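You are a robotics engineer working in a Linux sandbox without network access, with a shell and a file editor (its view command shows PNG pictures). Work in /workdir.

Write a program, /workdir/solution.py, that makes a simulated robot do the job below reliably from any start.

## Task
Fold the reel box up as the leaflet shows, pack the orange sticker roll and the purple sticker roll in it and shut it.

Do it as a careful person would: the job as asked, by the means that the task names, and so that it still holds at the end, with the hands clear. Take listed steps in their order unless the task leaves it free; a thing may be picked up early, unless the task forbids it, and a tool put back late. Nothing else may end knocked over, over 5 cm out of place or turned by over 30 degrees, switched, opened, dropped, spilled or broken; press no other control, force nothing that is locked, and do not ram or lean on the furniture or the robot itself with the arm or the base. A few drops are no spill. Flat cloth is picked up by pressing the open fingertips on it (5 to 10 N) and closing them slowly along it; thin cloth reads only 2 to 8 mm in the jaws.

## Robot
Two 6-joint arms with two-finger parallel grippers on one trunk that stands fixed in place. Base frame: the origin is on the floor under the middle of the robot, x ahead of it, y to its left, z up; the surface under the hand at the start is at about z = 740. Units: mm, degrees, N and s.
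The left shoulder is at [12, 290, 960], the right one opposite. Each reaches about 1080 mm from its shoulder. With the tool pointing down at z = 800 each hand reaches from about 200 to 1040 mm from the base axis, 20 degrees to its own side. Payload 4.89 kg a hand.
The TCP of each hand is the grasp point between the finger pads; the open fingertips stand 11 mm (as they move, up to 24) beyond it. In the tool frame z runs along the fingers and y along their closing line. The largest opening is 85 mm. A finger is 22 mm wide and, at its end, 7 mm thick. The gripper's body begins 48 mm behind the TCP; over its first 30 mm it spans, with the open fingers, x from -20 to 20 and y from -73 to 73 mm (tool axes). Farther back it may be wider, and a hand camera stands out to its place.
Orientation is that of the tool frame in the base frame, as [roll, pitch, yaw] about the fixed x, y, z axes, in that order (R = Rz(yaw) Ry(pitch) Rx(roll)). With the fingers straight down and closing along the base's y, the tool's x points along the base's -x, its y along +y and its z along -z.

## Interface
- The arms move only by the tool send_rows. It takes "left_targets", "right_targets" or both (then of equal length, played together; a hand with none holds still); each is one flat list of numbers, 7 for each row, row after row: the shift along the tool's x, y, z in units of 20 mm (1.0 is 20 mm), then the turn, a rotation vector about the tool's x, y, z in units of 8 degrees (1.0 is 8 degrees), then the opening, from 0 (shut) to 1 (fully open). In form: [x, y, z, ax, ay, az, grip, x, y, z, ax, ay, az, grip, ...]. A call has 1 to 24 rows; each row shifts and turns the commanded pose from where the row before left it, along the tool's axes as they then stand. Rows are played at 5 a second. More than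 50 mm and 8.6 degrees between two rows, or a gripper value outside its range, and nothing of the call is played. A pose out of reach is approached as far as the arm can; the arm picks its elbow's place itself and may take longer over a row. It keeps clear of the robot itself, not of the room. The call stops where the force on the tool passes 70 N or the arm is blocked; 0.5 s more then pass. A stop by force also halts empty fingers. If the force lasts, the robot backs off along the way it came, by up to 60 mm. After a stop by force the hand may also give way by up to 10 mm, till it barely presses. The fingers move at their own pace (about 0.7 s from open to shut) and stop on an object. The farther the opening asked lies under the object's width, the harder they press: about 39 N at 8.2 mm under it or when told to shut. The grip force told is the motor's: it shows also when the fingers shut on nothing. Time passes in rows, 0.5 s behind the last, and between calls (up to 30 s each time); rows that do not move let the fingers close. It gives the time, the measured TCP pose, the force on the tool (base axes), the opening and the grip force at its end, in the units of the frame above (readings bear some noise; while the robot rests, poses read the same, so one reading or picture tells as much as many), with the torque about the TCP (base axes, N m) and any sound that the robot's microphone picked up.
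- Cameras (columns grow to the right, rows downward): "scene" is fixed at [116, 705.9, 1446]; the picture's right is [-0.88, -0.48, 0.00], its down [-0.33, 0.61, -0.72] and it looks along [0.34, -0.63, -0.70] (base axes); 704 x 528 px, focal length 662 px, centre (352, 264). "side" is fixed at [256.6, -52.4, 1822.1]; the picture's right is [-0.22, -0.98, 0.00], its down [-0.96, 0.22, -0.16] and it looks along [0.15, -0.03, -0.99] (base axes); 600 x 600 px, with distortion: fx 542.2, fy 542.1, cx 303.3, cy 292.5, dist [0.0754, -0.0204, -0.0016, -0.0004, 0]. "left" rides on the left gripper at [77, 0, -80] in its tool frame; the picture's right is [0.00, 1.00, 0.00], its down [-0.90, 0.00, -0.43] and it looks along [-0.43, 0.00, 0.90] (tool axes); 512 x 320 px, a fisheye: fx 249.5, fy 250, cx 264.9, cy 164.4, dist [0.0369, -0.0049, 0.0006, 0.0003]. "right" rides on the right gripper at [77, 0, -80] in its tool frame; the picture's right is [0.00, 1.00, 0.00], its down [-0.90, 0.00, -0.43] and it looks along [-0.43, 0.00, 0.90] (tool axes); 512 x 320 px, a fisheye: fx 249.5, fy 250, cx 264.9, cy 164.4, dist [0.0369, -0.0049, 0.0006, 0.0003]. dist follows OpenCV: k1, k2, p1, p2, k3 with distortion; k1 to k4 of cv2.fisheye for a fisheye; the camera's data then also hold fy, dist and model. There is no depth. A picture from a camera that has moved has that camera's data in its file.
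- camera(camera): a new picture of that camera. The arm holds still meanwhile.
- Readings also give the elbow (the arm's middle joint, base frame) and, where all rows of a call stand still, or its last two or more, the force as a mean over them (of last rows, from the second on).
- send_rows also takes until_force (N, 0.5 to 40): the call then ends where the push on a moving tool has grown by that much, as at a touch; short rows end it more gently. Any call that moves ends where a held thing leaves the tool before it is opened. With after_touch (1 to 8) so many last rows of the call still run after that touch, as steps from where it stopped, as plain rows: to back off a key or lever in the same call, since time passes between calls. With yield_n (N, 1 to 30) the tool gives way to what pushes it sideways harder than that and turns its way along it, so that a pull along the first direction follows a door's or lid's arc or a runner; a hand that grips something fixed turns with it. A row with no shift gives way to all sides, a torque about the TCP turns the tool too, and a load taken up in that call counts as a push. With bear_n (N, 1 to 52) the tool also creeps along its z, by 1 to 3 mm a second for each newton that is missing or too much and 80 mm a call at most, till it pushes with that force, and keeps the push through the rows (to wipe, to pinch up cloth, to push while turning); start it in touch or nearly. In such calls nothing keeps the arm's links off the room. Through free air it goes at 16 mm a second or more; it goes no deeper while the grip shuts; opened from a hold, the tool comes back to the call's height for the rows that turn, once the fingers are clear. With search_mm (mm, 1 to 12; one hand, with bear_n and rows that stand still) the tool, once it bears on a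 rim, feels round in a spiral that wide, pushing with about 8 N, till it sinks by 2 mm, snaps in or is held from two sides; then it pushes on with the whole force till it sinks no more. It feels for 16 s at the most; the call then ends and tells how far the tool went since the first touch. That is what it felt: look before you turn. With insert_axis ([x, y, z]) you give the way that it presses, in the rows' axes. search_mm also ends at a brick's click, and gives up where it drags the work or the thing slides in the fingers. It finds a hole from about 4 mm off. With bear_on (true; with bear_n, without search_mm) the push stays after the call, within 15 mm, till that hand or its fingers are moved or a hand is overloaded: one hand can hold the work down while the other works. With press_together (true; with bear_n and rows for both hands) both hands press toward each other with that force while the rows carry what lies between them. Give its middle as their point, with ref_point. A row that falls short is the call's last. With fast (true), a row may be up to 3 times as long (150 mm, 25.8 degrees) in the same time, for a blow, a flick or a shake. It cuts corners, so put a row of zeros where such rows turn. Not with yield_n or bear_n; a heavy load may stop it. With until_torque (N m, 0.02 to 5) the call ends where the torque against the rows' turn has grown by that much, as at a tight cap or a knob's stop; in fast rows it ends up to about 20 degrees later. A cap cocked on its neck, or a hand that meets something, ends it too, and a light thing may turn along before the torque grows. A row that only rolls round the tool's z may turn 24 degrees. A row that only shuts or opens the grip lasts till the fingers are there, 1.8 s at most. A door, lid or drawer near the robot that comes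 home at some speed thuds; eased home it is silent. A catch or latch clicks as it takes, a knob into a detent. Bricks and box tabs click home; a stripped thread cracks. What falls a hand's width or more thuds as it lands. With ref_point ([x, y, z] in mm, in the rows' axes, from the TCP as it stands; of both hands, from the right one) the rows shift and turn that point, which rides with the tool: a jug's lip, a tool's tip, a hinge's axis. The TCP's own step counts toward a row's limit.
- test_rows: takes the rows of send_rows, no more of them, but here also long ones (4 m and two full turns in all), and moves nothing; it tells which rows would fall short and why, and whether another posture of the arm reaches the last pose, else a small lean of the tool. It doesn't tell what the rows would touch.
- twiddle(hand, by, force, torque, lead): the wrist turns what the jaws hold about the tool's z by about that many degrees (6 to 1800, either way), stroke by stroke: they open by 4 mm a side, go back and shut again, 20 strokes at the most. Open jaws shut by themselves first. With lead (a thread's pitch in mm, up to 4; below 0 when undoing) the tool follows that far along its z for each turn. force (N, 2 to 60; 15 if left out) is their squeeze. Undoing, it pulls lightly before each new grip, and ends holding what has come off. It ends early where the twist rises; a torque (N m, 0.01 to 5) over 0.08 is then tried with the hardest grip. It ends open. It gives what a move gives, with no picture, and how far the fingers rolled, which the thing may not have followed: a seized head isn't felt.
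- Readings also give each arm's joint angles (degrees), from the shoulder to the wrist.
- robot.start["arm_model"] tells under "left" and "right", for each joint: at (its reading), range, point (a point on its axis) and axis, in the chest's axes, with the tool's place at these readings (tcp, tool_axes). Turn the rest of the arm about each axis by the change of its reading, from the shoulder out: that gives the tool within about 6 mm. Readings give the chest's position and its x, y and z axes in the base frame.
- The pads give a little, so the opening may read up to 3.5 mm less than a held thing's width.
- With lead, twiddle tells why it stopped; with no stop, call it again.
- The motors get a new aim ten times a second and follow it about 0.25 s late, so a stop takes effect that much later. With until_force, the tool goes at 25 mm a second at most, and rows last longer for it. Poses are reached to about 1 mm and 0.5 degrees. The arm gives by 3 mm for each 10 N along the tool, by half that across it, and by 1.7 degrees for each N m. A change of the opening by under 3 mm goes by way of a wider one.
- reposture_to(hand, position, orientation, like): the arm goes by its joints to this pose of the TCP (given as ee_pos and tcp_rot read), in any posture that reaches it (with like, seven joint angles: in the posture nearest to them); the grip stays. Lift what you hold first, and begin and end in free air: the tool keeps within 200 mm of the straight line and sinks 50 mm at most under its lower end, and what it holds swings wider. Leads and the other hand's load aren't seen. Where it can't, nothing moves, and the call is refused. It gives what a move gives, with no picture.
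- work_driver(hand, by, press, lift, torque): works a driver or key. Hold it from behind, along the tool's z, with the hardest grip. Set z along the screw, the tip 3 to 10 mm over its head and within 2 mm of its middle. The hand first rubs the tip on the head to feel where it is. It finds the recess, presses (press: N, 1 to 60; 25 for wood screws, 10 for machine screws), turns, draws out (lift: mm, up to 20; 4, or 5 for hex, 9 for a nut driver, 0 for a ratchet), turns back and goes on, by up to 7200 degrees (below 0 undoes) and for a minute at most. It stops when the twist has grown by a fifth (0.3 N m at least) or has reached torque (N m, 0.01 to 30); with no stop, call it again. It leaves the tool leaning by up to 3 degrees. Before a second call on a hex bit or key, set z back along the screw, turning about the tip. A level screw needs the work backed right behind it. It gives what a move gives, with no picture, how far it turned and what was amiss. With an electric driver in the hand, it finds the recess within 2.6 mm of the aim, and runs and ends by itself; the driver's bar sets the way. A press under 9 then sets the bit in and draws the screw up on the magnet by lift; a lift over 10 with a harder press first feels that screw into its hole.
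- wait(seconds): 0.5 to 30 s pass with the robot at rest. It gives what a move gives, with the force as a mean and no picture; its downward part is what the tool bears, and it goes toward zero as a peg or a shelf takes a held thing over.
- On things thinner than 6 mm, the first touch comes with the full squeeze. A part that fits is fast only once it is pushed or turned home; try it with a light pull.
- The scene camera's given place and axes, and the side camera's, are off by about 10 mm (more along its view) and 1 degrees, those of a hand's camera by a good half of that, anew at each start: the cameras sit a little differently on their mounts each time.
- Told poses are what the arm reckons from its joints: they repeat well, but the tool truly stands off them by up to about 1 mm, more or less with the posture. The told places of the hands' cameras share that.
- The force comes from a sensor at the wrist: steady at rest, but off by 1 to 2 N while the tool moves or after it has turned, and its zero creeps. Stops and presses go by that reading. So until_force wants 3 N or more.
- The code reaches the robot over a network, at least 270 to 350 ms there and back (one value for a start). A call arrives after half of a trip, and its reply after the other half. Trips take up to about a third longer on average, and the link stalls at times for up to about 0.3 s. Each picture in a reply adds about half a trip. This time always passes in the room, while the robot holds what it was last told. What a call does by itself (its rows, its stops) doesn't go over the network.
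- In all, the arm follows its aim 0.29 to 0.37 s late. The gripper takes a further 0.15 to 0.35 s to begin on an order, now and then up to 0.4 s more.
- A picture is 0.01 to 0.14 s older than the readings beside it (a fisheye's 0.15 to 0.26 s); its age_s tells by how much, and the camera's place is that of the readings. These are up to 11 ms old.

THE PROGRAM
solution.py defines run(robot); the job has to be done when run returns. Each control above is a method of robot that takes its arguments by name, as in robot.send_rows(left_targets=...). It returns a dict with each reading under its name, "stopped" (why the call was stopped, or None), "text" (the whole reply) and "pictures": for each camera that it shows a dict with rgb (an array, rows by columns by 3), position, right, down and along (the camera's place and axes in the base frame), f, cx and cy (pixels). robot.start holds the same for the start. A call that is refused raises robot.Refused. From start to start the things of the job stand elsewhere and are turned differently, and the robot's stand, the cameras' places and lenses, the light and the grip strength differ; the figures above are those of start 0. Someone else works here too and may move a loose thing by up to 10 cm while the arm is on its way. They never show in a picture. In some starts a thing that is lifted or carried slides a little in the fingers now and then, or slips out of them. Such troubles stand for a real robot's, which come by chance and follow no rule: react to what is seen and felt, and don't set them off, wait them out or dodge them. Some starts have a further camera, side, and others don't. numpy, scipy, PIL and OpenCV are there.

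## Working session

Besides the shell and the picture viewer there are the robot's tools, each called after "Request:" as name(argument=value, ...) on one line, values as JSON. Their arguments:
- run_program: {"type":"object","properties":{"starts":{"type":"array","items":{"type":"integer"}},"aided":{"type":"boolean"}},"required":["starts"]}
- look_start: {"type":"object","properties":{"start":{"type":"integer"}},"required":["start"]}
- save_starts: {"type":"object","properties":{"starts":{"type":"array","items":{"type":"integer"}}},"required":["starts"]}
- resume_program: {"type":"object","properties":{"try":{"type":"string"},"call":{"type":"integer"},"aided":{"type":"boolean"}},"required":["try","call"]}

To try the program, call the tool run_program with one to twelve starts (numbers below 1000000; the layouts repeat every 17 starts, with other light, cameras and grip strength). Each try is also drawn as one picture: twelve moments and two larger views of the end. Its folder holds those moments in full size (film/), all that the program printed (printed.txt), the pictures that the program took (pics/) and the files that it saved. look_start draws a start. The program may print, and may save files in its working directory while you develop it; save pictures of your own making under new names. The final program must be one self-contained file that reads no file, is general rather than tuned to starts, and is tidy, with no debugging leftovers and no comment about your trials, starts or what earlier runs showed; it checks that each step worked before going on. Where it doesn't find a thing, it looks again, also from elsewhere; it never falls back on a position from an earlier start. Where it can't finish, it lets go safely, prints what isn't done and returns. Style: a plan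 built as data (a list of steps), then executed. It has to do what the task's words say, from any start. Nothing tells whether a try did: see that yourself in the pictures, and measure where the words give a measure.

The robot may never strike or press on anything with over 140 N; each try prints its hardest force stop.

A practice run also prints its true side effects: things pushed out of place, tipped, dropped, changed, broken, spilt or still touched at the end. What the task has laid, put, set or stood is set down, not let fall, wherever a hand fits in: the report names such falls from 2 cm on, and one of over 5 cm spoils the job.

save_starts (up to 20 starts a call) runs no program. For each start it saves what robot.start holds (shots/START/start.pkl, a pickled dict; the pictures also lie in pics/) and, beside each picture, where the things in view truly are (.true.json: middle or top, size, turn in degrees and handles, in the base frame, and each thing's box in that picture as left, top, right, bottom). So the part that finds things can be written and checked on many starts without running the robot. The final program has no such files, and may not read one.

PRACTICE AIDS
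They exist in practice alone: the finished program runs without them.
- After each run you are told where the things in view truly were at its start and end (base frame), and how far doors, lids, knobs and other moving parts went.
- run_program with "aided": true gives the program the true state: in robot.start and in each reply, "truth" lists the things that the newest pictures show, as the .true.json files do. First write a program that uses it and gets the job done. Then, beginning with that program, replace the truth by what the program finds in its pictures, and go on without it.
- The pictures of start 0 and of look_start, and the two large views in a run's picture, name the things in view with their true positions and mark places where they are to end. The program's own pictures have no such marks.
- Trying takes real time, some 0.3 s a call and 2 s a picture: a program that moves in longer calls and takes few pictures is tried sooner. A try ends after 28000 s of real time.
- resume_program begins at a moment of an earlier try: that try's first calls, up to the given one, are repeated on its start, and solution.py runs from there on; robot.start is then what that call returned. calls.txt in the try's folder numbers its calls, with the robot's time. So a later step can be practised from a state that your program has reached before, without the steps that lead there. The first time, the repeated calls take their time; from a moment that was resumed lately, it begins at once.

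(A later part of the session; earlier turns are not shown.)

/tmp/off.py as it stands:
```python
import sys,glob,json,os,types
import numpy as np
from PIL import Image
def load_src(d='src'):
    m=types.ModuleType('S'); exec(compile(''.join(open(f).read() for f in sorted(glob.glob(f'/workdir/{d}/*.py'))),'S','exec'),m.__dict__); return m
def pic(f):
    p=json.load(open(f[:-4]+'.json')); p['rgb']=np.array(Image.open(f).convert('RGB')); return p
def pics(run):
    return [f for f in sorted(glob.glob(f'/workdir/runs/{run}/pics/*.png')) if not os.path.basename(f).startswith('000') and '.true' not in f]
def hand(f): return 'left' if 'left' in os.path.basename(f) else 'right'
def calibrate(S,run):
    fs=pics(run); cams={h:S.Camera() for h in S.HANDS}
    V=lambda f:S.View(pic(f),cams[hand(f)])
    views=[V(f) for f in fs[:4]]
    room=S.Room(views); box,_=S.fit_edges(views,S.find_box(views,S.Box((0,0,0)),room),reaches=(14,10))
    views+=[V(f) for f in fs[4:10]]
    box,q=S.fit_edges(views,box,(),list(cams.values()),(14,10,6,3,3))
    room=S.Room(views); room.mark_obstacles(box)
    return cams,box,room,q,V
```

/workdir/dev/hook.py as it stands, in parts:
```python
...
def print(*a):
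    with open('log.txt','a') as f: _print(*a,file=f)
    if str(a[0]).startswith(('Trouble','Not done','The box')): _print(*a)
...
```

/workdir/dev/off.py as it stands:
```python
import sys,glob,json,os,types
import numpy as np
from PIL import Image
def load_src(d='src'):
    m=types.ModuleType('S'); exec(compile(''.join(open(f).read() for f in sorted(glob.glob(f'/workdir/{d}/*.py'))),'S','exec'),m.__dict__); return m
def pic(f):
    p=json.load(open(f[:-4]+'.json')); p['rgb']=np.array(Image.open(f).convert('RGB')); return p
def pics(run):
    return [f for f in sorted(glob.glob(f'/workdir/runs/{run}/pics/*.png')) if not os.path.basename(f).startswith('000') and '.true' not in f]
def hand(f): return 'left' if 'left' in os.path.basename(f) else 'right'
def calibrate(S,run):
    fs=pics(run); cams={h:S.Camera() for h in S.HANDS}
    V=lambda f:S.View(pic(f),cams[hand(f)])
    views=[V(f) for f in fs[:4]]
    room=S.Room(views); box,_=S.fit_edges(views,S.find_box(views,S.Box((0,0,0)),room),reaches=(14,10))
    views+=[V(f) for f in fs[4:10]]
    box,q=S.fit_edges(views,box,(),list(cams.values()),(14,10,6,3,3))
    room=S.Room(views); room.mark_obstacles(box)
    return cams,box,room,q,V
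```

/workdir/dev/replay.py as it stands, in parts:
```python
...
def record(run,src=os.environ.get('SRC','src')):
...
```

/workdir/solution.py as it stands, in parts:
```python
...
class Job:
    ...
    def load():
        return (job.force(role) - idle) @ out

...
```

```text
Done: see that both rolls lie well in the box
Done: shut the lid
The box is folded, packed and shut.

start 715: the program ran to its end; ended at 873 s after 402 calls; force stops 0; side effects: none; picture: runs/094_start715/film.png
truly, at the start (base frame, mm): reel box middle [403.0, 109.0, 741.0], turned 8.0 degrees; sticker roll middle [658.0, -12.0, 750.0], turned -95.0 degrees; reel box inside top [402.0, 111.0, 743.0], turned 8.0 degrees; sticker roll middle [421.0, -157.0, 750.0], turned -146.0 degrees; leaflet middle [753.0, 296.0, 873.0], turned -93.0 degrees; reel box right back ear middle [485.0, 224.0, 741.0], turned to 0.0 degrees (shut 90.0, open 0.0); reel box right lid wing middle [461.0, 324.0, 741.0], turned to 0.0 degrees (shut 90.0, open 0.0); reel box right side middle [500.0, 123.0, 741.0], turned to -0.0 degrees (shut 90.0, open 0.0); reel box back wall middle [388.0, 211.0, 741.0], turned to -0.0 degrees (shut 90.0, open 0.0); reel box lid middle [374.0, 308.0, 741.0], turned to 0.0 degrees (shut 90.0, open 0.0); reel box lid flap middle [361.0, 401.0, 741.0], turned to 0.0 degrees (shut 90.0, open 0.0); reel box right front ear middle [515.0, 19.0, 741.0], turned to -0.0 degrees (shut 90.0, open 0.0); reel box inner wall middle [425.0, -47.0, 741.0], turned to 0.0 degrees (shut 90.0, open 0.0); reel box wall top middle [421.0, -20.0, 741.0], turned to -0.0 degrees (shut 90.0, open 0.0); reel box left lid wing middle [287.0, 299.0, 741.0], turned to 0.0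 degrees (shut 90.0, open 0.0); reel box left back ear middle [291.0, 197.0, 741.0], turned to 0.0 degrees (shut 90.0, open 0.0)
truly, at the end (base frame, mm): reel box middle [444.0, 111.0, 741.0], turned -4.0 degrees; sticker roll middle [472.0, 122.0, 753.0], turned -100.0 degrees; reel box inside top [444.0, 112.0, 743.0], turned -4.0 degrees; sticker roll middle [416.0, 101.0, 753.0], turned -149.0 degrees; reel box wall top middle [439.0, 35.0, 790.0], turned to 88.4 degrees (shut 90.0, open 0.0); reel box lid middle [445.0, 118.0, 789.0], turned to 93.2 degrees (shut 90.0, open 0.0); reel box lid flap middle [440.0, 43.0, 768.0], turned to 86.5 degrees (shut 90.0, open 0.0); reel box front wall middle [439.0, 31.0, 766.0], turned to 89.4 degrees (shut 90.0, open 0.0); reel box inner wall middle [439.0, 39.0, 766.0], turned to 90.8 degrees (shut 90.0, open 0.0); reel box left front ear middle [395.0, 38.0, 765.0], turned to 89.6 degrees (shut 90.0, open 0.0); reel box right front ear middle [483.0, 32.0, 765.0], turned to 89.6 degrees (shut 90.0, open 0.0); reel box left lid wing middle [377.0, 119.0, 770.0], turned to 96.0 degrees (shut 90.0, open 0.0); reel box right lid wing middle [512.0, 110.0, 770.0], turned to 96.3 degrees (shut 90.0, open 0.0); reel box back wall middle [450.0, 191.0, 766.0], turned to 87.4 degrees (shut 90.0, open 0.0); reel box left side middle [371.0, 116.0, 766.0], turned to 90.4 degrees (shut 90.0, open 0.0); reel box right side middle [518.0, 106.0, 766.0], turned to 91.5 degrees (shut 90.0, open 0.0)
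truly, parts that move: reel box right back ear turns from 90 (shut) to 0 (open) degrees: 0 at the start, -73.7 to 157.4 on the way, 89.5 at the end; reel box right lid wing turns from 90 (shut) to 0 (open) degrees: 0 at the start, 0 to 162.3 on the way, 96.3 at the end; reel box right side turns from 90 (shut) to 0 (open) degrees: -0 at the start, -0 to 159.3 on the way, 91.5 at the end; reel box back wall turns from 90 (shut) to 0 (open) degrees: -0 at the start, -0.1 to 90.6 on the way, 87.4 at the end; reel box lid turns from 90 (shut) to 0 (open) degrees: 0 at the start, -5.7 to 93.2 on the way, 93.2 at the end; reel box lid flap turns from 90 (shut) to 0 (open) degrees: 0 at the start, 0 to 101.7 on the way, 86.5 at the end; reel box right front ear turns from 90 (shut) to 0 (open) degrees: -0 at the start, -73.7 to 156.8 on the way, 89.6 at the end; reel box inner wall turns from 90 (shut) to 0 (open) degrees: 0 at the start, 0 to 109.3 on the way, 90.8 at the end
Done: find the blank and the rolls
Done: fold up the far side
Done: fold up the near side
Done: fold in the far front ear
Done: fold in the near front ear
Done: fold in the far back ear
Done: fold in the near back ear
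Done: set the far side upright
Done: set the near side upright
Done: lift the front wall off the table
Done: fold up the front wall
Done: roll the inner wall over and click its tabs in
Trouble with 'lift the back wall off the table': the back wall stands at 11 degrees
Done: lift the back wall off the table
Done: stand the back wall up
Done: fold in the far wing
Done: fold in the near wing
Done: fold in the flap
Done: pack the orange roll
Done: pack the purple roll
Done: see that both rolls lie well in the box
Done: shut the lid
The box is folded, packed and shut.

start 8123: the program ran to its end; ended at 829 s after 388 calls; force stops 0; side effects: none; picture: runs/094_start8123/film.png
truly, at the start (base frame, mm): reel box middle [408.0, 242.0, 741.0], turned -14.0 degrees; sticker roll middle [250.0, -195.0, 750.0], turned -154.0 degrees; reel box inside top [409.0, 243.0, 743.0], turned -14.0 degrees; sticker roll middle [480.0, -150.0, 750.0], turned -60.0 degrees; leaflet middle [711.0, 226.0, 873.0], turned -93.0 degrees; reel box right back ear middle [529.0, 317.0, 741.0], turned to 0.0 degrees (shut 90.0, open 0.0); reel box right lid wing middle [544.0, 418.0, 741.0], turned to 0.0 degrees (shut 90.0, open 0.0); reel box right side middle [504.0, 218.0, 741.0], turned to -0.0 degrees (shut 90.0, open 0.0); reel box back wall middle [434.0, 342.0, 741.0], turned to -0.0 degrees (shut 90.0, open 0.0); reel box lid middle [458.0, 437.0, 741.0], turned to 0.0 degrees (shut 90.0, open 0.0); reel box right front ear middle [478.0, 116.0, 741.0], turned to -0.0 degrees (shut 90.0, open 0.0); reel box lid flap middle [481.0, 527.0, 741.0], turned to 0.0 degrees (shut 90.0, open 0.0); reel box left back ear middle [339.0, 365.0, 741.0], turned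 to 0.0 degrees (shut 90.0, open 0.0); reel box left lid wing middle [374.0, 461.0, 741.0], turned to 0.0 degrees (shut 90.0, open 0.0); reel box front wall middle [383.0, 142.0, 741.0], turned to -0.0 degrees (shut 90.0, open 0.0); reel box left side middle [313.0, 266.0, 741.0], turned to -0.0 degrees (shut 90.0, open 0.0)
truly, at the end (base frame, mm): reel box middle [412.0, 102.0, 741.0], turned -3.0 degrees; sticker roll middle [440.0, 114.0, 753.0], turned -157.0 degrees; reel box inside top [412.0, 104.0, 743.0], turned -3.0 degrees; sticker roll middle [384.0, 92.0, 753.0], turned -64.0 degrees; reel box wall top middle [408.0, 26.0, 790.0], turned to 88.6 degrees (shut 90.0, open 0.0); reel box lid flap middle [408.0, 34.0, 769.0], turned to 86.8 degrees (shut 90.0, open 0.0); reel box lid middle [412.0, 109.0, 789.0], turned to 92.8 degrees (shut 90.0, open 0.0); reel box front wall middle [407.0, 23.0, 766.0], turned to 89.4 degrees (shut 90.0, open 0.0); reel box inner wall middle [408.0, 30.0, 766.0], turned to 90.6 degrees (shut 90.0, open 0.0); reel box left front ear middle [363.0, 29.0, 765.0], turned to 89.6 degrees (shut 90.0, open 0.0); reel box right front ear middle [452.0, 24.0, 765.0], turned to 89.6 degrees (shut 90.0, open 0.0); reel box left lid wing middle [345.0, 110.0, 771.0], turned to 97.7 degrees (shut 90.0, open 0.0); reel box right lid wing middle [479.0, 102.0, 771.0], turned to 96.6 degrees (shut 90.0, open 0.0); reel box left side middle [338.0, 106.0, 766.0], turned to 90.8 degrees (shut 90.0, open 0.0); reel box back wall middle [416.0, 182.0, 766.0], turned to 87.4 degrees (shut 90.0, open 0.0); reel box right side middle [485.0, 98.0, 766.0], turned to 91.6 degrees (shut 90.0, open 0.0)
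truly, parts that move: reel box right back ear turns from 90 (shut) to 0 (open) degrees: 0 at the start, -72.8 to 157.2 on the way, 89.5 at the end; reel box right lid wing turns from 90 (shut) to 0 (open) degrees: 0 at the start, 0 to 162.9 on the way, 96.6 at the end; reel box right side turns from 90 (shut) to 0 (open) degrees: -0 at the start, -0 to 159 on the way, 91.6 at the end; reel box back wall turns from 90 (shut) to 0 (open) degrees: -0 at the start, -0.2 to 90.6 on the way, 87.4 at the end; reel box lid turns from 90 (shut) to 0 (open) degrees: 0 at the start, -2.3 to 92.8 on the way, 92.8 at the end; reel box right front ear turns from 90 (shut) to 0 (open) degrees: -0 at the start, -72.8 to 156.5 on the way, 89.6 at the end; reel box lid flap turns from 90 (shut) to 0 (open) degrees: 0 at the start, 0 to 101.3 on the way, 86.8 at the end; reel box left back ear turns from 90 (shut) to 0 (open) degrees: 0 at the start, -75.7 to 163 on the way, 89.5 at the end
Done: find the blank and the rolls
Done: fold up the far side
Done: fold up the near side
Done: fold in the far front ear
Done: fold in the near front ear
Done: fold in the far back ear
Done: fold in the near back ear
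Done: set the far side upright
Done: set the near side upright
Done: lift the front wall off the table
Done: fold up the front wall
Done: roll the inner wall over and click its tabs in
Done: lift the back wall off the table
Done: stand the back wall up
Done: fold in the near wing
Done: fold in the far wing
Done: fold in the flap
Done: pack the orange roll
Done: pack the purple roll
Done: see that both rolls lie well in the box
Done: shut the lid
The box is folded, packed and shut.

start 23457: the program ran to its end; ended at 867 s after 383 calls; force stops 0; side effects: none; picture: runs/094_start23457/film.png
truly, at the start (base frame, mm): reel box middle [408.0, 242.0, 741.0], turned -14.0 degrees; sticker roll middle [250.0, -195.0, 750.0], turned -154.0 degrees; reel box inside top [409.0, 243.0, 743.0], turned -14.0 degrees; sticker roll middle [480.0, -150.0, 750.0], turned -60.0 degrees; leaflet middle [711.0, 226.0, 873.0], turned -93.0 degrees; reel box right back ear middle [529.0, 317.0, 741.0], turned to 0.0 degrees (shut 90.0, open 0.0); reel box right lid wing middle [544.0, 418.0, 741.0], turned to 0.0 degrees (shut 90.0, open 0.0); reel box right side middle [504.0, 218.0, 741.0], turned to -0.0 degrees (shut 90.0, open 0.0); reel box back wall middle [434.0, 342.0, 741.0], turned to -0.0 degrees (shut 90.0, open 0.0); reel box lid middle [458.0, 437.0, 741.0], turned to 0.0 degrees (shut 90.0, open 0.0); reel box lid flap middle [481.0, 527.0, 741.0], turned to 0.0 degrees (shut 90.0, open 0.0); reel box left lid wing middle [374.0, 461.0, 741.0], turned to 0.0 degrees (shut 90.0, open 0.0); reel box left back ear middle [339.0, 365.0, 741.0], turned to 0.0 degrees (shut 90.0, open 0.0); reel box right front ear middle [478.0, 116.0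, 741.0], turned to -0.0 degrees (shut 90.0, open 0.0); reel box left side middle [313.0, 266.0, 741.0], turned to -0.0 degrees (shut 90.0, open 0.0); reel box front wall middle [383.0, 142.0, 741.0], turned to -0.0 degrees (shut 90.0, open 0.0)
truly, at the end (base frame, mm): reel box middle [422.0, 100.0, 741.0], turned 0.0 degrees; sticker roll middle [449.0, 113.0, 753.0], turned -153.0 degrees; reel box inside top [422.0, 102.0, 743.0], turned 0.0 degrees; sticker roll middle [394.0, 87.0, 753.0], turned -60.0 degrees; reel box wall top middle [422.0, 24.0, 790.0], turned to 87.7 degrees (shut 90.0, open 0.0); reel box lid flap middle [422.0, 33.0, 770.0], turned to 86.9 degrees (shut 90.0, open 0.0); reel box lid middle [422.0, 107.0, 789.0], turned to 92.8 degrees (shut 90.0, open 0.0); reel box front wall middle [422.0, 21.0, 766.0], turned to 89.4 degrees (shut 90.0, open 0.0); reel box inner wall middle [422.0, 28.0, 766.0], turned to 91.4 degrees (shut 90.0, open 0.0); reel box left front ear middle [378.0, 24.0, 765.0], turned to 89.6 degrees (shut 90.0, open 0.0); reel box right front ear middle [466.0, 24.0, 765.0], turned to 89.6 degrees (shut 90.0, open 0.0); reel box left lid wing middle [354.0, 104.0, 771.0], turned to 95.9 degrees (shut 90.0, open 0.0); reel box right lid wing middle [490.0, 104.0, 771.0], turned to 94.5 degrees (shut 90.0, open 0.0); reel box back wall middle [422.0, 181.0, 766.0], turned to 87.4 degrees (shut 90.0, open 0.0); reel box left side middle [349.0, 100.0, 766.0], turned to 91.5 degrees (shut 90.0, open 0.0); reel box right side middle [495.0, 100.0, 766.0], turned to 91.6 degrees (shut 90.0, open 0.0)
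truly, parts that move: reel box right back ear turns from 90 (shut) to 0 (open) degrees: 0 at the start, -74 to 157.9 on the way, 89.5 at the end; reel box right lid wing turns from 90 (shut) to 0 (open) degrees: 0 at the start, 0 to 159.2 on the way, 94.5 at the end; reel box right side turns from 90 (shut) to 0 (open) degrees: -0 at the start, -0 to 159.4 on the way, 91.6 at the end; reel box back wall turns from 90 (shut) to 0 (open) degrees: -0 at the start, -0.1 to 90.6 on the way, 87.4 at the end; reel box lid turns from 90 (shut) to 0 (open) degrees: 0 at the start, -2.3 to 92.8 on the way, 92.8 at the end; reel box lid flap turns from 90 (shut) to 0 (open) degrees: 0 at the start, 0 to 102.3 on the way, 86.9 at the end; reel box left lid wing turns from 90 (shut) to 0 (open) degrees: 0 at the start, 0 to 161.7 on the way, 95.9 at the end; reel box left back ear turns from 90 (shut) to 0 (open) degrees: 0 at the start, -74.3 to 157.4 on the way, 89.5 at the end
Done: find the blank and the rolls
Done: fold up the far side
Done: fold up the near side
Done: fold in the far front ear
Done: fold in the near front ear
Done: fold in the far back ear
Done: fold in the near back ear
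Done: set the far side upright
Done: set the near side upright
Done: lift the front wall off the table
Done: fold up the front wall
Done: roll the inner wall over and click its tabs in
Done: lift the back wall off the table
Done: stand the back wall up
Done: fold in the near wing
Done: fold in the far wing
Done: fold in the flap
Done: pack the orange roll
Done: pack the purple roll
Done: see that both rolls lie well in the box
Done: shut the lid
The box is folded, packed and shut.

start 51234: the program ran to its end; ended at 830 s after 372 calls; force stops 0; side effects: none; picture: runs/094_start51234/film.png
truly, at the start (base frame, mm): reel box middle [349.0, 150.0, 741.0], turned -12.0 degrees; sticker roll middle [357.0, -207.0, 750.0], turned 62.0 degrees; reel box inside top [350.0, 151.0, 743.0], turned -12.0 degrees; sticker roll middle [677.0, -59.0, 750.0], turned -40.0 degrees; leaflet middle [756.0, 256.0, 873.0], turned -87.0 degrees; reel box right lid wing middle [478.0, 331.0, 741.0], turned to 0.0 degrees (shut 90.0, open 0.0); reel box right back ear middle [467.0, 229.0, 741.0], turned to 0.0 degrees (shut 90.0, open 0.0); reel box right side middle [445.0, 129.0, 741.0], turned to -0.0 degrees (shut 90.0, open 0.0); reel box lid middle [392.0, 346.0, 741.0], turned to 0.0 degrees (shut 90.0, open 0.0); reel box lid flap middle [411.0, 438.0, 741.0], turned to 0.0 degrees (shut 90.0, open 0.0); reel box back wall middle [371.0, 251.0, 741.0], turned to -0.0 degrees (shut 90.0, open 0.0); reel box right front ear middle [423.0, 26.0, 741.0], turned to -0.0 degrees (shut 90.0, open 0.0); reel box inner wall middle [316.0, -4.0, 741.0], turned to 0.0 degrees (shut 90.0, open 0.0)
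truly, at the end (base frame, mm): reel box middle [417.0, 98.0, 741.0], turned -20.0 degrees; sticker roll middle [447.0, 100.0, 753.0], turned 43.0 degrees; reel box inside top [418.0, 100.0, 743.0], turned -20.0 degrees; sticker roll middle [388.0, 94.0, 753.0], turned -59.0 degrees; reel box wall top middle [391.0, 27.0, 790.0], turned to 87.3 degrees (shut 90.0, open 0.0); reel box lid flap middle [394.0, 35.0, 769.0], turned to 86.8 degrees (shut 90.0, open 0.0); reel box lid middle [420.0, 105.0, 789.0], turned to 92.8 degrees (shut 90.0, open 0.0); reel box front wall middle [390.0, 24.0, 766.0], turned to 89.4 degrees (shut 90.0, open 0.0); reel box inner wall middle [392.0, 31.0, 766.0], turned to 91.8 degrees (shut 90.0, open 0.0); reel box left front ear middle [350.0, 42.0, 765.0], turned to 89.6 degrees (shut 90.0, open 0.0); reel box right front ear middle [433.0, 12.0, 765.0], turned to 89.6 degrees (shut 90.0, open 0.0); reel box left lid wing middle [355.0, 125.0, 771.0], turned to 95.5 degrees (shut 90.0, open 0.0); reel box right lid wing middle [482.0, 79.0, 771.0], turned to 96.6 degrees (shut 90.0, open 0.0); reel box back wall middle [444.0, 174.0, 766.0], turned to 87.4 degrees (shut 90.0, open 0.0); reel box left side middle [348.0, 123.0, 766.0], turned to 91.5 degrees (shut 90.0, open 0.0); reel box right side middle [486.0, 73.0, 766.0], turned to 91.5 degrees (shut 90.0, open 0.0)
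truly, parts that move: reel box right lid wing turns from 90 (shut) to 0 (open) degrees: 0 at the start, 0 to 163 on the way, 96.6 at the end; reel box right back ear turns from 90 (shut) to 0 (open) degrees: 0 at the start, -74.8 to 156 on the way, 89.5 at the end; reel box right side turns from 90 (shut) to 0 (open) degrees: -0 at the start, -0 to 159.6 on the way, 91.5 at the end; reel box lid turns from 90 (shut) to 0 (open) degrees: 0 at the start, -2.1 to 92.8 on the way, 92.8 at the end; reel box lid flap turns from 90 (shut) to 0 (open) degrees: 0 at the start, 0 to 102.6 on the way, 86.8 at the end; reel box back wall turns from 90 (shut) to 0 (open) degrees: -0 at the start, -0.1 to 90.5 on the way, 87.4 at the end; reel box right front ear turns from 90 (shut) to 0 (open) degrees: -0 at the start, -74.8 to 157.1 on the way, 89.6 at the end; reel box inner wall turns from 90 (shut) to 0 (open) degrees: 0 at the start, 0 to 108.4 on the way, 91.8 at the end
Done: find the blank and the rolls
Done: fold up the far side
Done: fold up the near side
Done: fold in the far front ear
Done: fold in the near front ear
Done: fold in the far back ear
Done: fold in the near back ear
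Done: set the far side upright
Done: set the near side upright
Done: lift the front wall off the table
Done: fold up the front wall
Done: roll the inner wall over and click its tabs in
Done: lift the back wall off the table
Done: stand the back wall up
Done: fold in the far wing
Done: fold in the near wing
Done: fold in the flap
Done: pack the orange roll
Done: pack the purple roll
Done: see that both rolls lie well in the box
Done: shut the lid
The box is folded, packed and shut.

start 77781: the program ran to its end; ended at 829 s after 369 calls; force stops 0; side effects: none; picture: runs/094_start77781/film.png
truly, at the start (base frame, mm): reel box middle [727.0, 91.0, 741.0], turned -169.0 degrees; sticker roll middle [533.0, 25.0, 750.0], turned 76.0 degrees; reel box inside top [727.0, 90.0, 743.0], turned -169.0 degrees; sticker roll middle [595.0, -106.0, 750.0], turned 57.0 degrees; reel box inner wall middle [698.0, 246.0, 741.0], turned to 0.0 degrees (shut 90.0, open 0.0); reel box wall top middle [703.0, 220.0, 741.0], turned to -0.0 degrees (shut 90.0, open 0.0); reel box front wall middle [708.0, 193.0, 741.0], turned to -0.0 degrees (shut 90.0, open 0.0); reel box left front ear middle [804.0, 213.0, 741.0], turned to -0.0 degrees (shut 90.0, open 0.0); reel box right front ear middle [611.0, 177.0, 741.0], turned to -0.0 degrees (shut 90.0, open 0.0); reel box right lid wing middle [678.0, -126.0, 741.0], turned to 0.0 degrees (shut 90.0, open 0.0); reel box left side middle [823.0, 110.0, 741.0], turned to -0.0 degrees (shut 90.0, open 0.0); reel box right back ear middle [650.0, -28.0, 741.0], turned to 0.0 degrees (shut 90.0, open 0.0); reel box right side middle [630.0, 73.0, 741.0], turned to -0.0 degrees (shut 90.0, open 0.0); reel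 box lid flap middle [781.0, -198.0, 741.0], turned to 0.0 degrees (shut 90.0, open 0.0); reel box lid middle [764.0, -106.0, 741.0], turned to 0.0 degrees (shut 90.0, open 0.0); leaflet middle [1049.0, 159.0, 873.0], turned -84.0 degrees
truly, at the end (base frame, mm): reel box middle [718.0, 77.0, 741.0], turned -161.0 degrees; sticker roll middle [749.0, 74.0, 753.0], turned 81.0 degrees; reel box inside top [719.0, 75.0, 743.0], turned -161.0 degrees; sticker roll middle [689.0, 79.0, 753.0], turned 84.0 degrees; reel box wall top middle [693.0, 149.0, 790.0], turned to 84.6 degrees (shut 90.0, open 0.0); reel box lid middle [721.0, 70.0, 789.0], turned to 93.1 degrees (shut 90.0, open 0.0); reel box lid flap middle [696.0, 141.0, 769.0], turned to 86.5 degrees (shut 90.0, open 0.0); reel box inner wall middle [694.0, 145.0, 766.0], turned to 94.5 degrees (shut 90.0, open 0.0); reel box front wall middle [692.0, 152.0, 766.0], turned to 89.4 degrees (shut 90.0, open 0.0); reel box right front ear middle [651.0, 134.0, 765.0], turned to 89.6 degrees (shut 90.0, open 0.0); reel box left front ear middle [735.0, 163.0, 765.0], turned to 89.6 degrees (shut 90.0, open 0.0); reel box right lid wing middle [656.0, 51.0, 770.0], turned to 95.4 degrees (shut 90.0, open 0.0); reel box left lid wing middle [784.0, 96.0, 770.0], turned to 93.2 degrees (shut 90.0, open 0.0); reel box back wall middle [745.0, 1.0, 766.0], turned to 87.4 degrees (shut 90.0, open 0.0); reel box right side middle [649.0, 53.0, 766.0], turned to 91.3 degrees (shut 90.0, open 0.0); reel box left side middle [787.0, 101.0, 766.0], turned to 91.5 degrees (shut 90.0, open 0.0)
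truly, parts that move: reel box inner wall turns from 90 (shut) to 0 (open) degrees: 0 at the start, 0 to 108.8 on the way, 94.5 at the end; reel box wall top turns from 90 (shut) to 0 (open) degrees: -0 at the start, -0.3 to 98.5 on the way, 84.6 at the end; reel box front wall turns from 90 (shut) to 0 (open) degrees: -0 at the start, -0.5 to 90.9 on the way, 89.4 at the end; reel box left front ear turns from 90 (shut) to 0 (open) degrees: -0 at the start, -73.4 to 158.8 on the way, 89.6 at the end; reel box right front ear turns from 90 (shut) to 0 (open) degrees: -0 at the start, -72.5 to 158 on the way, 89.6 at the end; reel box right lid wing turns from 90 (shut) to 0 (open) degrees: 0 at the start, 0 to 161 on the way, 95.4 at the end; reel box left side turns from 90 (shut) to 0 (open) degrees: -0 at the start, -0 to 159.2 on the way, 91.5 at the end; reel box right back ear turns from 90 (shut) to 0 (open) degrees: 0 at the start, -72.5 to 157.6 on the way, 89.5 at the end
Done: find the blank and the rolls
Done: fold up the far side
Done: fold up the near side
Done: fold in the far front ear
Done: fold in the near front ear
Done: fold in the near back ear
Done: fold in the far back ear
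Done: set the far side upright
Done: set the near side upright
Done: lift the front wall off the table
Done: fold up the front wall
Done: roll the inner wall over and click its tabs in
Done: lift the back wall off the table
Done: stand the back wall up
Done: fold in the far wing
Done: fold in the near wing
Done: fold in the flap
Done: pack the orange roll
Done: pack the purple roll
Done: see that both rolls lie well in the box
Done: shut the lid
The box is folded, packed and shut.

start 140009: the program ran to its end; ended at 890 s after 416 calls; force stops 0; side effects: none; picture: runs/094_start140009/film.png
truly, at the start (base frame, mm): reel box middle [408.0, 242.0, 741.0], turned -14.0 degrees; sticker roll middle [250.0, -195.0, 750.0], turned -154.0 degrees; reel box inside top [409.0, 243.0, 743.0], turned -14.0 degrees; sticker roll middle [480.0, -150.0, 750.0], turned -60.0 degrees; reel box right back ear middle [529.0, 317.0, 741.0], turned to 0.0 degrees (shut 90.0, open 0.0); leaflet middle [711.0, 226.0, 873.0], turned -93.0 degrees; reel box right lid wing middle [544.0, 418.0, 741.0], turned to 0.0 degrees (shut 90.0, open 0.0); reel box back wall middle [434.0, 342.0, 741.0], turned to -0.0 degrees (shut 90.0, open 0.0); reel box lid middle [458.0, 437.0, 741.0], turned to 0.0 degrees (shut 90.0, open 0.0); reel box right side middle [504.0, 218.0, 741.0], turned to -0.0 degrees (shut 90.0, open 0.0); reel box left back ear middle [339.0, 365.0, 741.0], turned to 0.0 degrees (shut 90.0, open 0.0); reel box lid flap middle [481.0, 527.0, 741.0], turned to 0.0 degrees (shut 90.0, open 0.0); reel box left lid wing middle [374.0, 461.0, 741.0], turned to 0.0 degrees (shut 90.0, open 0.0); reel box left side middle [313.0, 266.0, 741.0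], turned to -0.0 degrees (shut 90.0, open 0.0); reel box right front ear middle [478.0, 116.0, 741.0], turned to -0.0 degrees (shut 90.0, open 0.0); reel box front wall middle [383.0, 142.0, 741.0], turned to -0.0 degrees (shut 90.0, open 0.0)
truly, at the end (base frame, mm): reel box middle [404.0, 106.0, 741.0], turned -7.0 degrees; sticker roll middle [432.0, 115.0, 753.0], turned -161.0 degrees; reel box inside top [404.0, 108.0, 743.0], turned -7.0 degrees; sticker roll middle [374.0, 97.0, 753.0], turned -67.0 degrees; reel box wall top middle [394.0, 30.0, 790.0], turned to 88.2 degrees (shut 90.0, open 0.0); reel box lid flap middle [395.0, 39.0, 770.0], turned to 86.9 degrees (shut 90.0, open 0.0); reel box lid middle [405.0, 113.0, 789.0], turned to 92.8 degrees (shut 90.0, open 0.0); reel box front wall middle [394.0, 27.0, 766.0], turned to 89.4 degrees (shut 90.0, open 0.0); reel box inner wall middle [395.0, 34.0, 766.0], turned to 91.0 degrees (shut 90.0, open 0.0); reel box left front ear middle [350.0, 36.0, 766.0], turned to 89.6 degrees (shut 90.0, open 0.0); reel box right front ear middle [438.0, 25.0, 765.0], turned to 89.6 degrees (shut 90.0, open 0.0); reel box left lid wing middle [338.0, 118.0, 771.0], turned to 97.8 degrees (shut 90.0, open 0.0); reel box right lid wing middle [471.0, 102.0, 771.0], turned to 95.7 degrees (shut 90.0, open 0.0); reel box back wall middle [413.0, 186.0, 766.0], turned to 87.4 degrees (shut 90.0, open 0.0); reel box right side middle [476.0, 97.0, 766.0], turned to 91.6 degrees (shut 90.0, open 0.0); reel box left side middle [330.0, 115.0, 766.0], turned to 89.6 degrees (shut 90.0, open 0.0)
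truly, parts that move: reel box right back ear turns from 90 (shut) to 0 (open) degrees: 0 at the start, -73.8 to 157.5 on the way, 89.5 at the end; reel box right lid wing turns from 90 (shut) to 0 (open) degrees: 0 at the start, 0 to 161.2 on the way, 95.7 at the end; reel box back wall turns from 90 (shut) to 0 (open) degrees: -0 at the start, -0.4 to 90.5 on the way, 87.4 at the end; reel box lid turns from 90 (shut) to 0 (open) degrees: 0 at the start, -5.4 to 92.8 on the way, 92.8 at the end; reel box right side turns from 90 (shut) to 0 (open) degrees: -0 at the start, -0 to 159.3 on the way, 91.6 at the end; reel box left back ear turns from 90 (shut) to 0 (open) degrees: 0 at the start, -76 to 157.9 on the way, 89.4 at the end; reel box lid flap turns from 90 (shut) to 0 (open) degrees: 0 at the start, 0 to 101.5 on the way, 86.9 at the end; reel box left lid wing turns from 90 (shut) to 0 (open) degrees: 0 at the start, -0.5 to 164.6 on the way, 97.8 at the end
Done: find the blank and the rolls
Done: fold up the far side
Done: fold up the near side
Done: fold in the far front ear
Done: fold in the near front ear
Done: fold in the far back ear
Done: fold in the near back ear
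Done: set the far side upright
Done: set the near side upright
Done: lift the front wall off the table
Done: fold up the front wall
Done: roll the inner wall over and click its tabs in
Trouble with 'lift the back wall off the table': the back wall stands at 10 degrees
Done: lift the back wall off the table
Done: stand the back wall up
Done: fold in the near wing
Done: fold in the far wing
Done: fold in the flap
Done: pack the orange roll
Done: pack the purple roll
Done: see that both rolls lie well in the box
Done: shut the lid
The box is folded, packed and shut.

start 903211: the program ran to its end; ended at 835 s after 372 calls; force stops 0; side effects: none; picture: runs/094_start903211/film.png
truly, at the start (base frame, mm): reel box middle [403.0, 109.0, 741.0], turned 8.0 degrees; sticker roll middle [658.0, -12.0, 750.0], turned -95.0 degrees; reel box inside top [402.0, 111.0, 743.0], turned 8.0 degrees; sticker roll middle [421.0, -157.0, 750.0], turned -146.0 degrees; leaflet middle [753.0, 296.0, 873.0], turned -93.0 degrees; reel box right back ear middle [485.0, 224.0, 741.0], turned to 0.0 degrees (shut 90.0, open 0.0); reel box right lid wing middle [461.0, 324.0, 741.0], turned to 0.0 degrees (shut 90.0, open 0.0); reel box right side middle [500.0, 123.0, 741.0], turned to -0.0 degrees (shut 90.0, open 0.0); reel box right front ear middle [515.0, 19.0, 741.0], turned to -0.0 degrees (shut 90.0, open 0.0); reel box lid middle [374.0, 308.0, 741.0], turned to 0.0 degrees (shut 90.0, open 0.0); reel box back wall middle [388.0, 211.0, 741.0], turned to -0.0 degrees (shut 90.0, open 0.0); reel box inner wall middle [425.0, -47.0, 741.0], turned to 0.0 degrees (shut 90.0, open 0.0); reel box wall top middle [421.0, -20.0, 741.0], turned to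 -0.0 degrees (shut 90.0, open 0.0); reel box lid flap middle [361.0, 401.0, 741.0], turned to 0.0 degrees (shut 90.0, open 0.0); reel box front wall middle [417.0, 7.0, 741.0], turned to -0.0 degrees (shut 90.0, open 0.0); reel box left lid wing middle [287.0, 299.0, 741.0], turned to 0.0 degrees (shut 90.0, open 0.0)
truly, at the end (base frame, mm): reel box middle [446.0, 110.0, 741.0], turned 0.0 degrees; sticker roll middle [474.0, 124.0, 753.0], turned -96.0 degrees; reel box inside top [446.0, 111.0, 743.0], turned 0.0 degrees; sticker roll middle [420.0, 99.0, 753.0], turned -146.0 degrees; reel box wall top middle [445.0, 34.0, 790.0], turned to 87.9 degrees (shut 90.0, open 0.0); reel box lid middle [446.0, 117.0, 789.0], turned to 93.1 degrees (shut 90.0, open 0.0); reel box lid flap middle [445.0, 42.0, 769.0], turned to 86.5 degrees (shut 90.0, open 0.0); reel box front wall middle [445.0, 30.0, 766.0], turned to 89.4 degrees (shut 90.0, open 0.0); reel box inner wall middle [445.0, 37.0, 766.0], turned to 91.3 degrees (shut 90.0, open 0.0); reel box right front ear middle [489.0, 33.0, 765.0], turned to 89.6 degrees (shut 90.0, open 0.0); reel box left front ear middle [401.0, 34.0, 765.0], turned to 89.6 degrees (shut 90.0, open 0.0); reel box right lid wing middle [513.0, 113.0, 770.0], turned to 96.1 degrees (shut 90.0, open 0.0); reel box left lid wing middle [379.0, 114.0, 770.0], turned to 97.2 degrees (shut 90.0, open 0.0); reel box back wall middle [446.0, 190.0, 766.0], turned to 87.4 degrees (shut 90.0, open 0.0); reel box right side middle [519.0, 109.0, 766.0], turned to 91.5 degrees (shut 90.0, open 0.0); reel box left side middle [372.0, 110.0, 766.0], turned to 91.5 degrees (shut 90.0, open 0.0)
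truly, parts that move: reel box right back ear turns from 90 (shut) to 0 (open) degrees: 0 at the start, -73.4 to 157.2 on the way, 89.5 at the end; reel box right lid wing turns from 90 (shut) to 0 (open) degrees: 0 at the start, 0 to 161.8 on the way, 96.1 at the end; reel box right side turns from 90 (shut) to 0 (open) degrees: -0 at the start, -0 to 159.2 on the way, 91.5 at the end; reel box right front ear turns from 90 (shut) to 0 (open) degrees: -0 at the start, -73.4 to 158.9 on the way, 89.6 at the end; reel box lid turns from 90 (shut) to 0 (open) degrees: 0 at the start, -2.4 to 93.1 on the way, 93.1 at the end; reel box back wall turns from 90 (shut) to 0 (open) degrees: -0 at the start, -0 to 90.6 on the way, 87.4 at the end; reel box inner wall turns from 90 (shut) to 0 (open) degrees: 0 at the start, 0 to 108.3 on the way, 91.3 at the end; reel box wall top turns from 90 (shut) to 0 (open) degrees: -0 at the start, -0.3 to 98.5 on the way, 87.9 at the end
Done: find the blank and the rolls
Done: fold up the far side
Done: fold up the near side
Done: fold in the far front ear
Done: fold in the near front ear
Done: fold in the far back ear
Done: fold in the near back ear
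Done: set the far side upright
Done: set the near side upright
Done: lift the front wall off the table
Done: fold up the front wall
Done: roll the inner wall over and click its tabs in
Done: lift the back wall off the table
Done: stand the back wall up
Done: fold in the far wing
Done: fold in the near wing
Done: fold in the flap
Done: pack the orange roll
Done: pack the purple roll
Done: see that both rolls lie well in the box
Done: shut the lid
The box is folded, packed and shut.
```

```bash
cd /workdir && cmp solution.py dev/final_v9.py && cmp solution.py runs/094_start715/solution.py && python3 - <<'E'
import glob,cv2,numpy as np,sys,pickle,os
sys.path.insert(0,'dev')
ims=[]
for d in sorted(glob.glob('runs/094_start*')):
    f=sorted(glob.glob(d+'/pics/*_left.png'))[-1]
    im=cv2.imread(f)[100:320, 106:406].copy(); cv2.putText(im,d[14:],(5,20),0,.7,(255,255,255),2); ims.append(im)
top=np.vstack([np.hstack(ims[i:i+4]) for i in (0,4,8)])
import replay
row=[]
for run in ('094_start715','094_start140009'):
    replay.record(run)
    for r in pickle.load(open(f'/tmp/rec_{run}.pkl','rb'))['rec']:
        if r['creases']==['back wall','lid'] and r['folds']['back wall']==18 or r['creases'][:1]==['inner wall'] :
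            print(run,os.path.basename(r['files'][0]),r['place'].round(1),r['out'][0].round(1),{k:round(r['out'][1][k],1) for k in r['creases']})
            im=cv2.imread(r['files'][0])[60:320,106:406].copy(); cv2.putText(im,run[9:]+' '+os.path.basename(r['files'][0])[:3],(5,20),0,.6,(255,255,255),2); row.append(im)
cv2.imwrite('/tmp/end094.png',np.vstack([top,np.hstack(row[:4])]))
E
grep -nEi "open\(|truth|pickle|debug|todo|start [0-9]|trial[s ]|earlier|\.save|imwrite" solution.py; grep -n "^import\|^from" solution.py; grep -n "print(" solution.py; python3 -m pyflakes solution.py 2>/dev/null; grep -c Trouble runs/09[34]_start*/printed.txt | grep -v ':0'
```

```text
094_start715 Trouble with 'lift the back wall off the table': the back wall stands at 11 degrees
094_start715 The box is folded, packed and shut.
094_start715 278_left.png [437.9 108.7   4.3] [439.2 109.7   1.2] {'back wall': np.float64(10.8), 'lid': np.float64(-3.3)}
094_start715 309_left.png [439.3 109.6   1.3] [439.7 111.8  -4. ] {'back wall': np.float64(20.6), 'lid': np.float64(-2.1)}
094_start140009 Trouble with 'lift the back wall off the table': the back wall stands at 10 degrees
094_start140009 The box is folded, packed and shut.
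094_start140009 279_left.png [422.8 102.1  -2.9] [422.7 103.7  -5.9] {'back wall': np.float64(10.3), 'lid': np.float64(-2.2)}
094_start140009 307_left.png [422.9 103.8  -5.9] [423.2 105.2 -10.5] {'back wall': np.float64(19.7), 'lid': np.float64(-1.8)}
8:import re
9:from collections import Counter, namedtuple
10:from contextlib import suppress
12:import cv2
13:import numpy as np
14:from scipy.optimize import least_squares
15:from scipy.spatial.transform import Rotation
1459:                print("Done:", steps.pop(0).name)
1462:                print(f"Trouble with '{steps[0].name}': {trouble}")
1465:            print("Not done:", "; ".join(step.name for step in steps))
1467:    print("The box is folded, packed and shut.")
runs/094_start140009/printed.txt:1
runs/094_start715/printed.txt:1
```

View /tmp/end094.png

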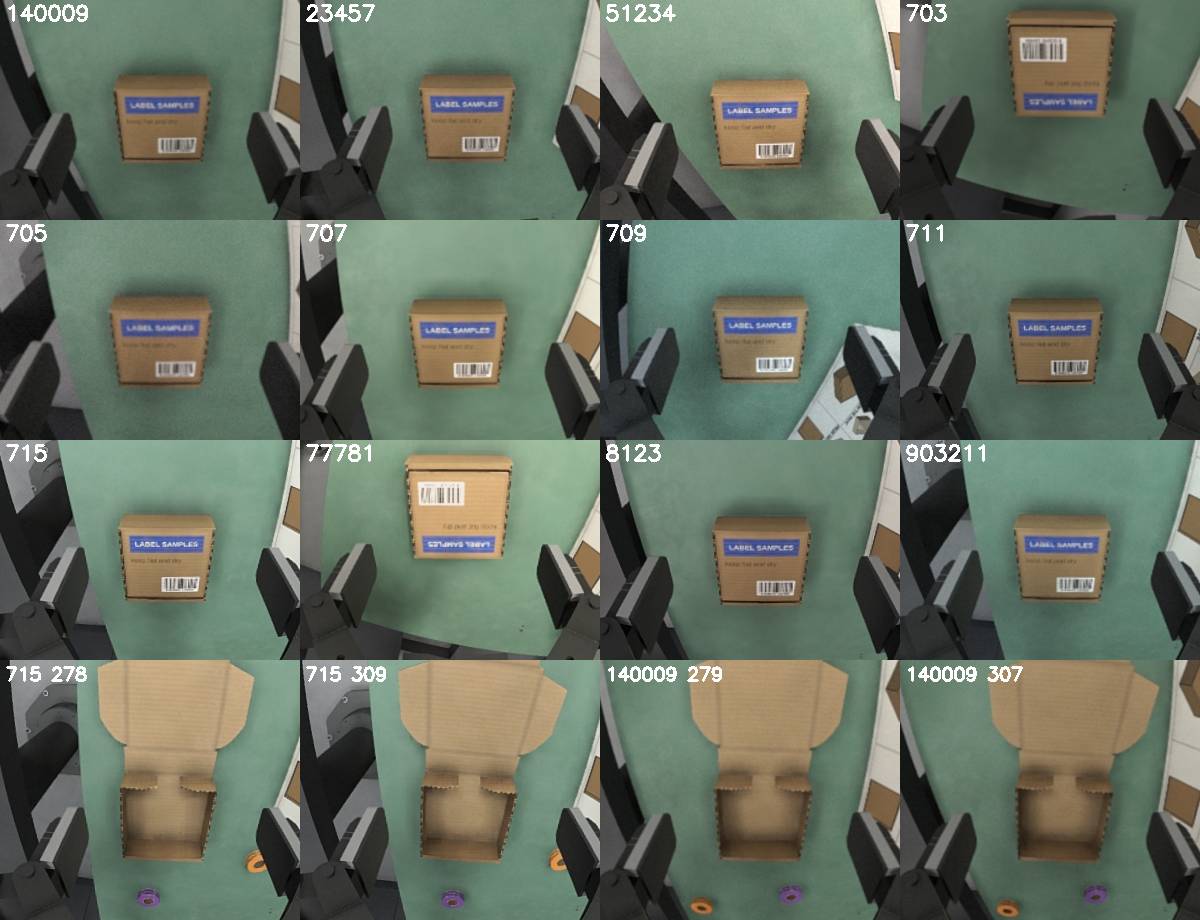

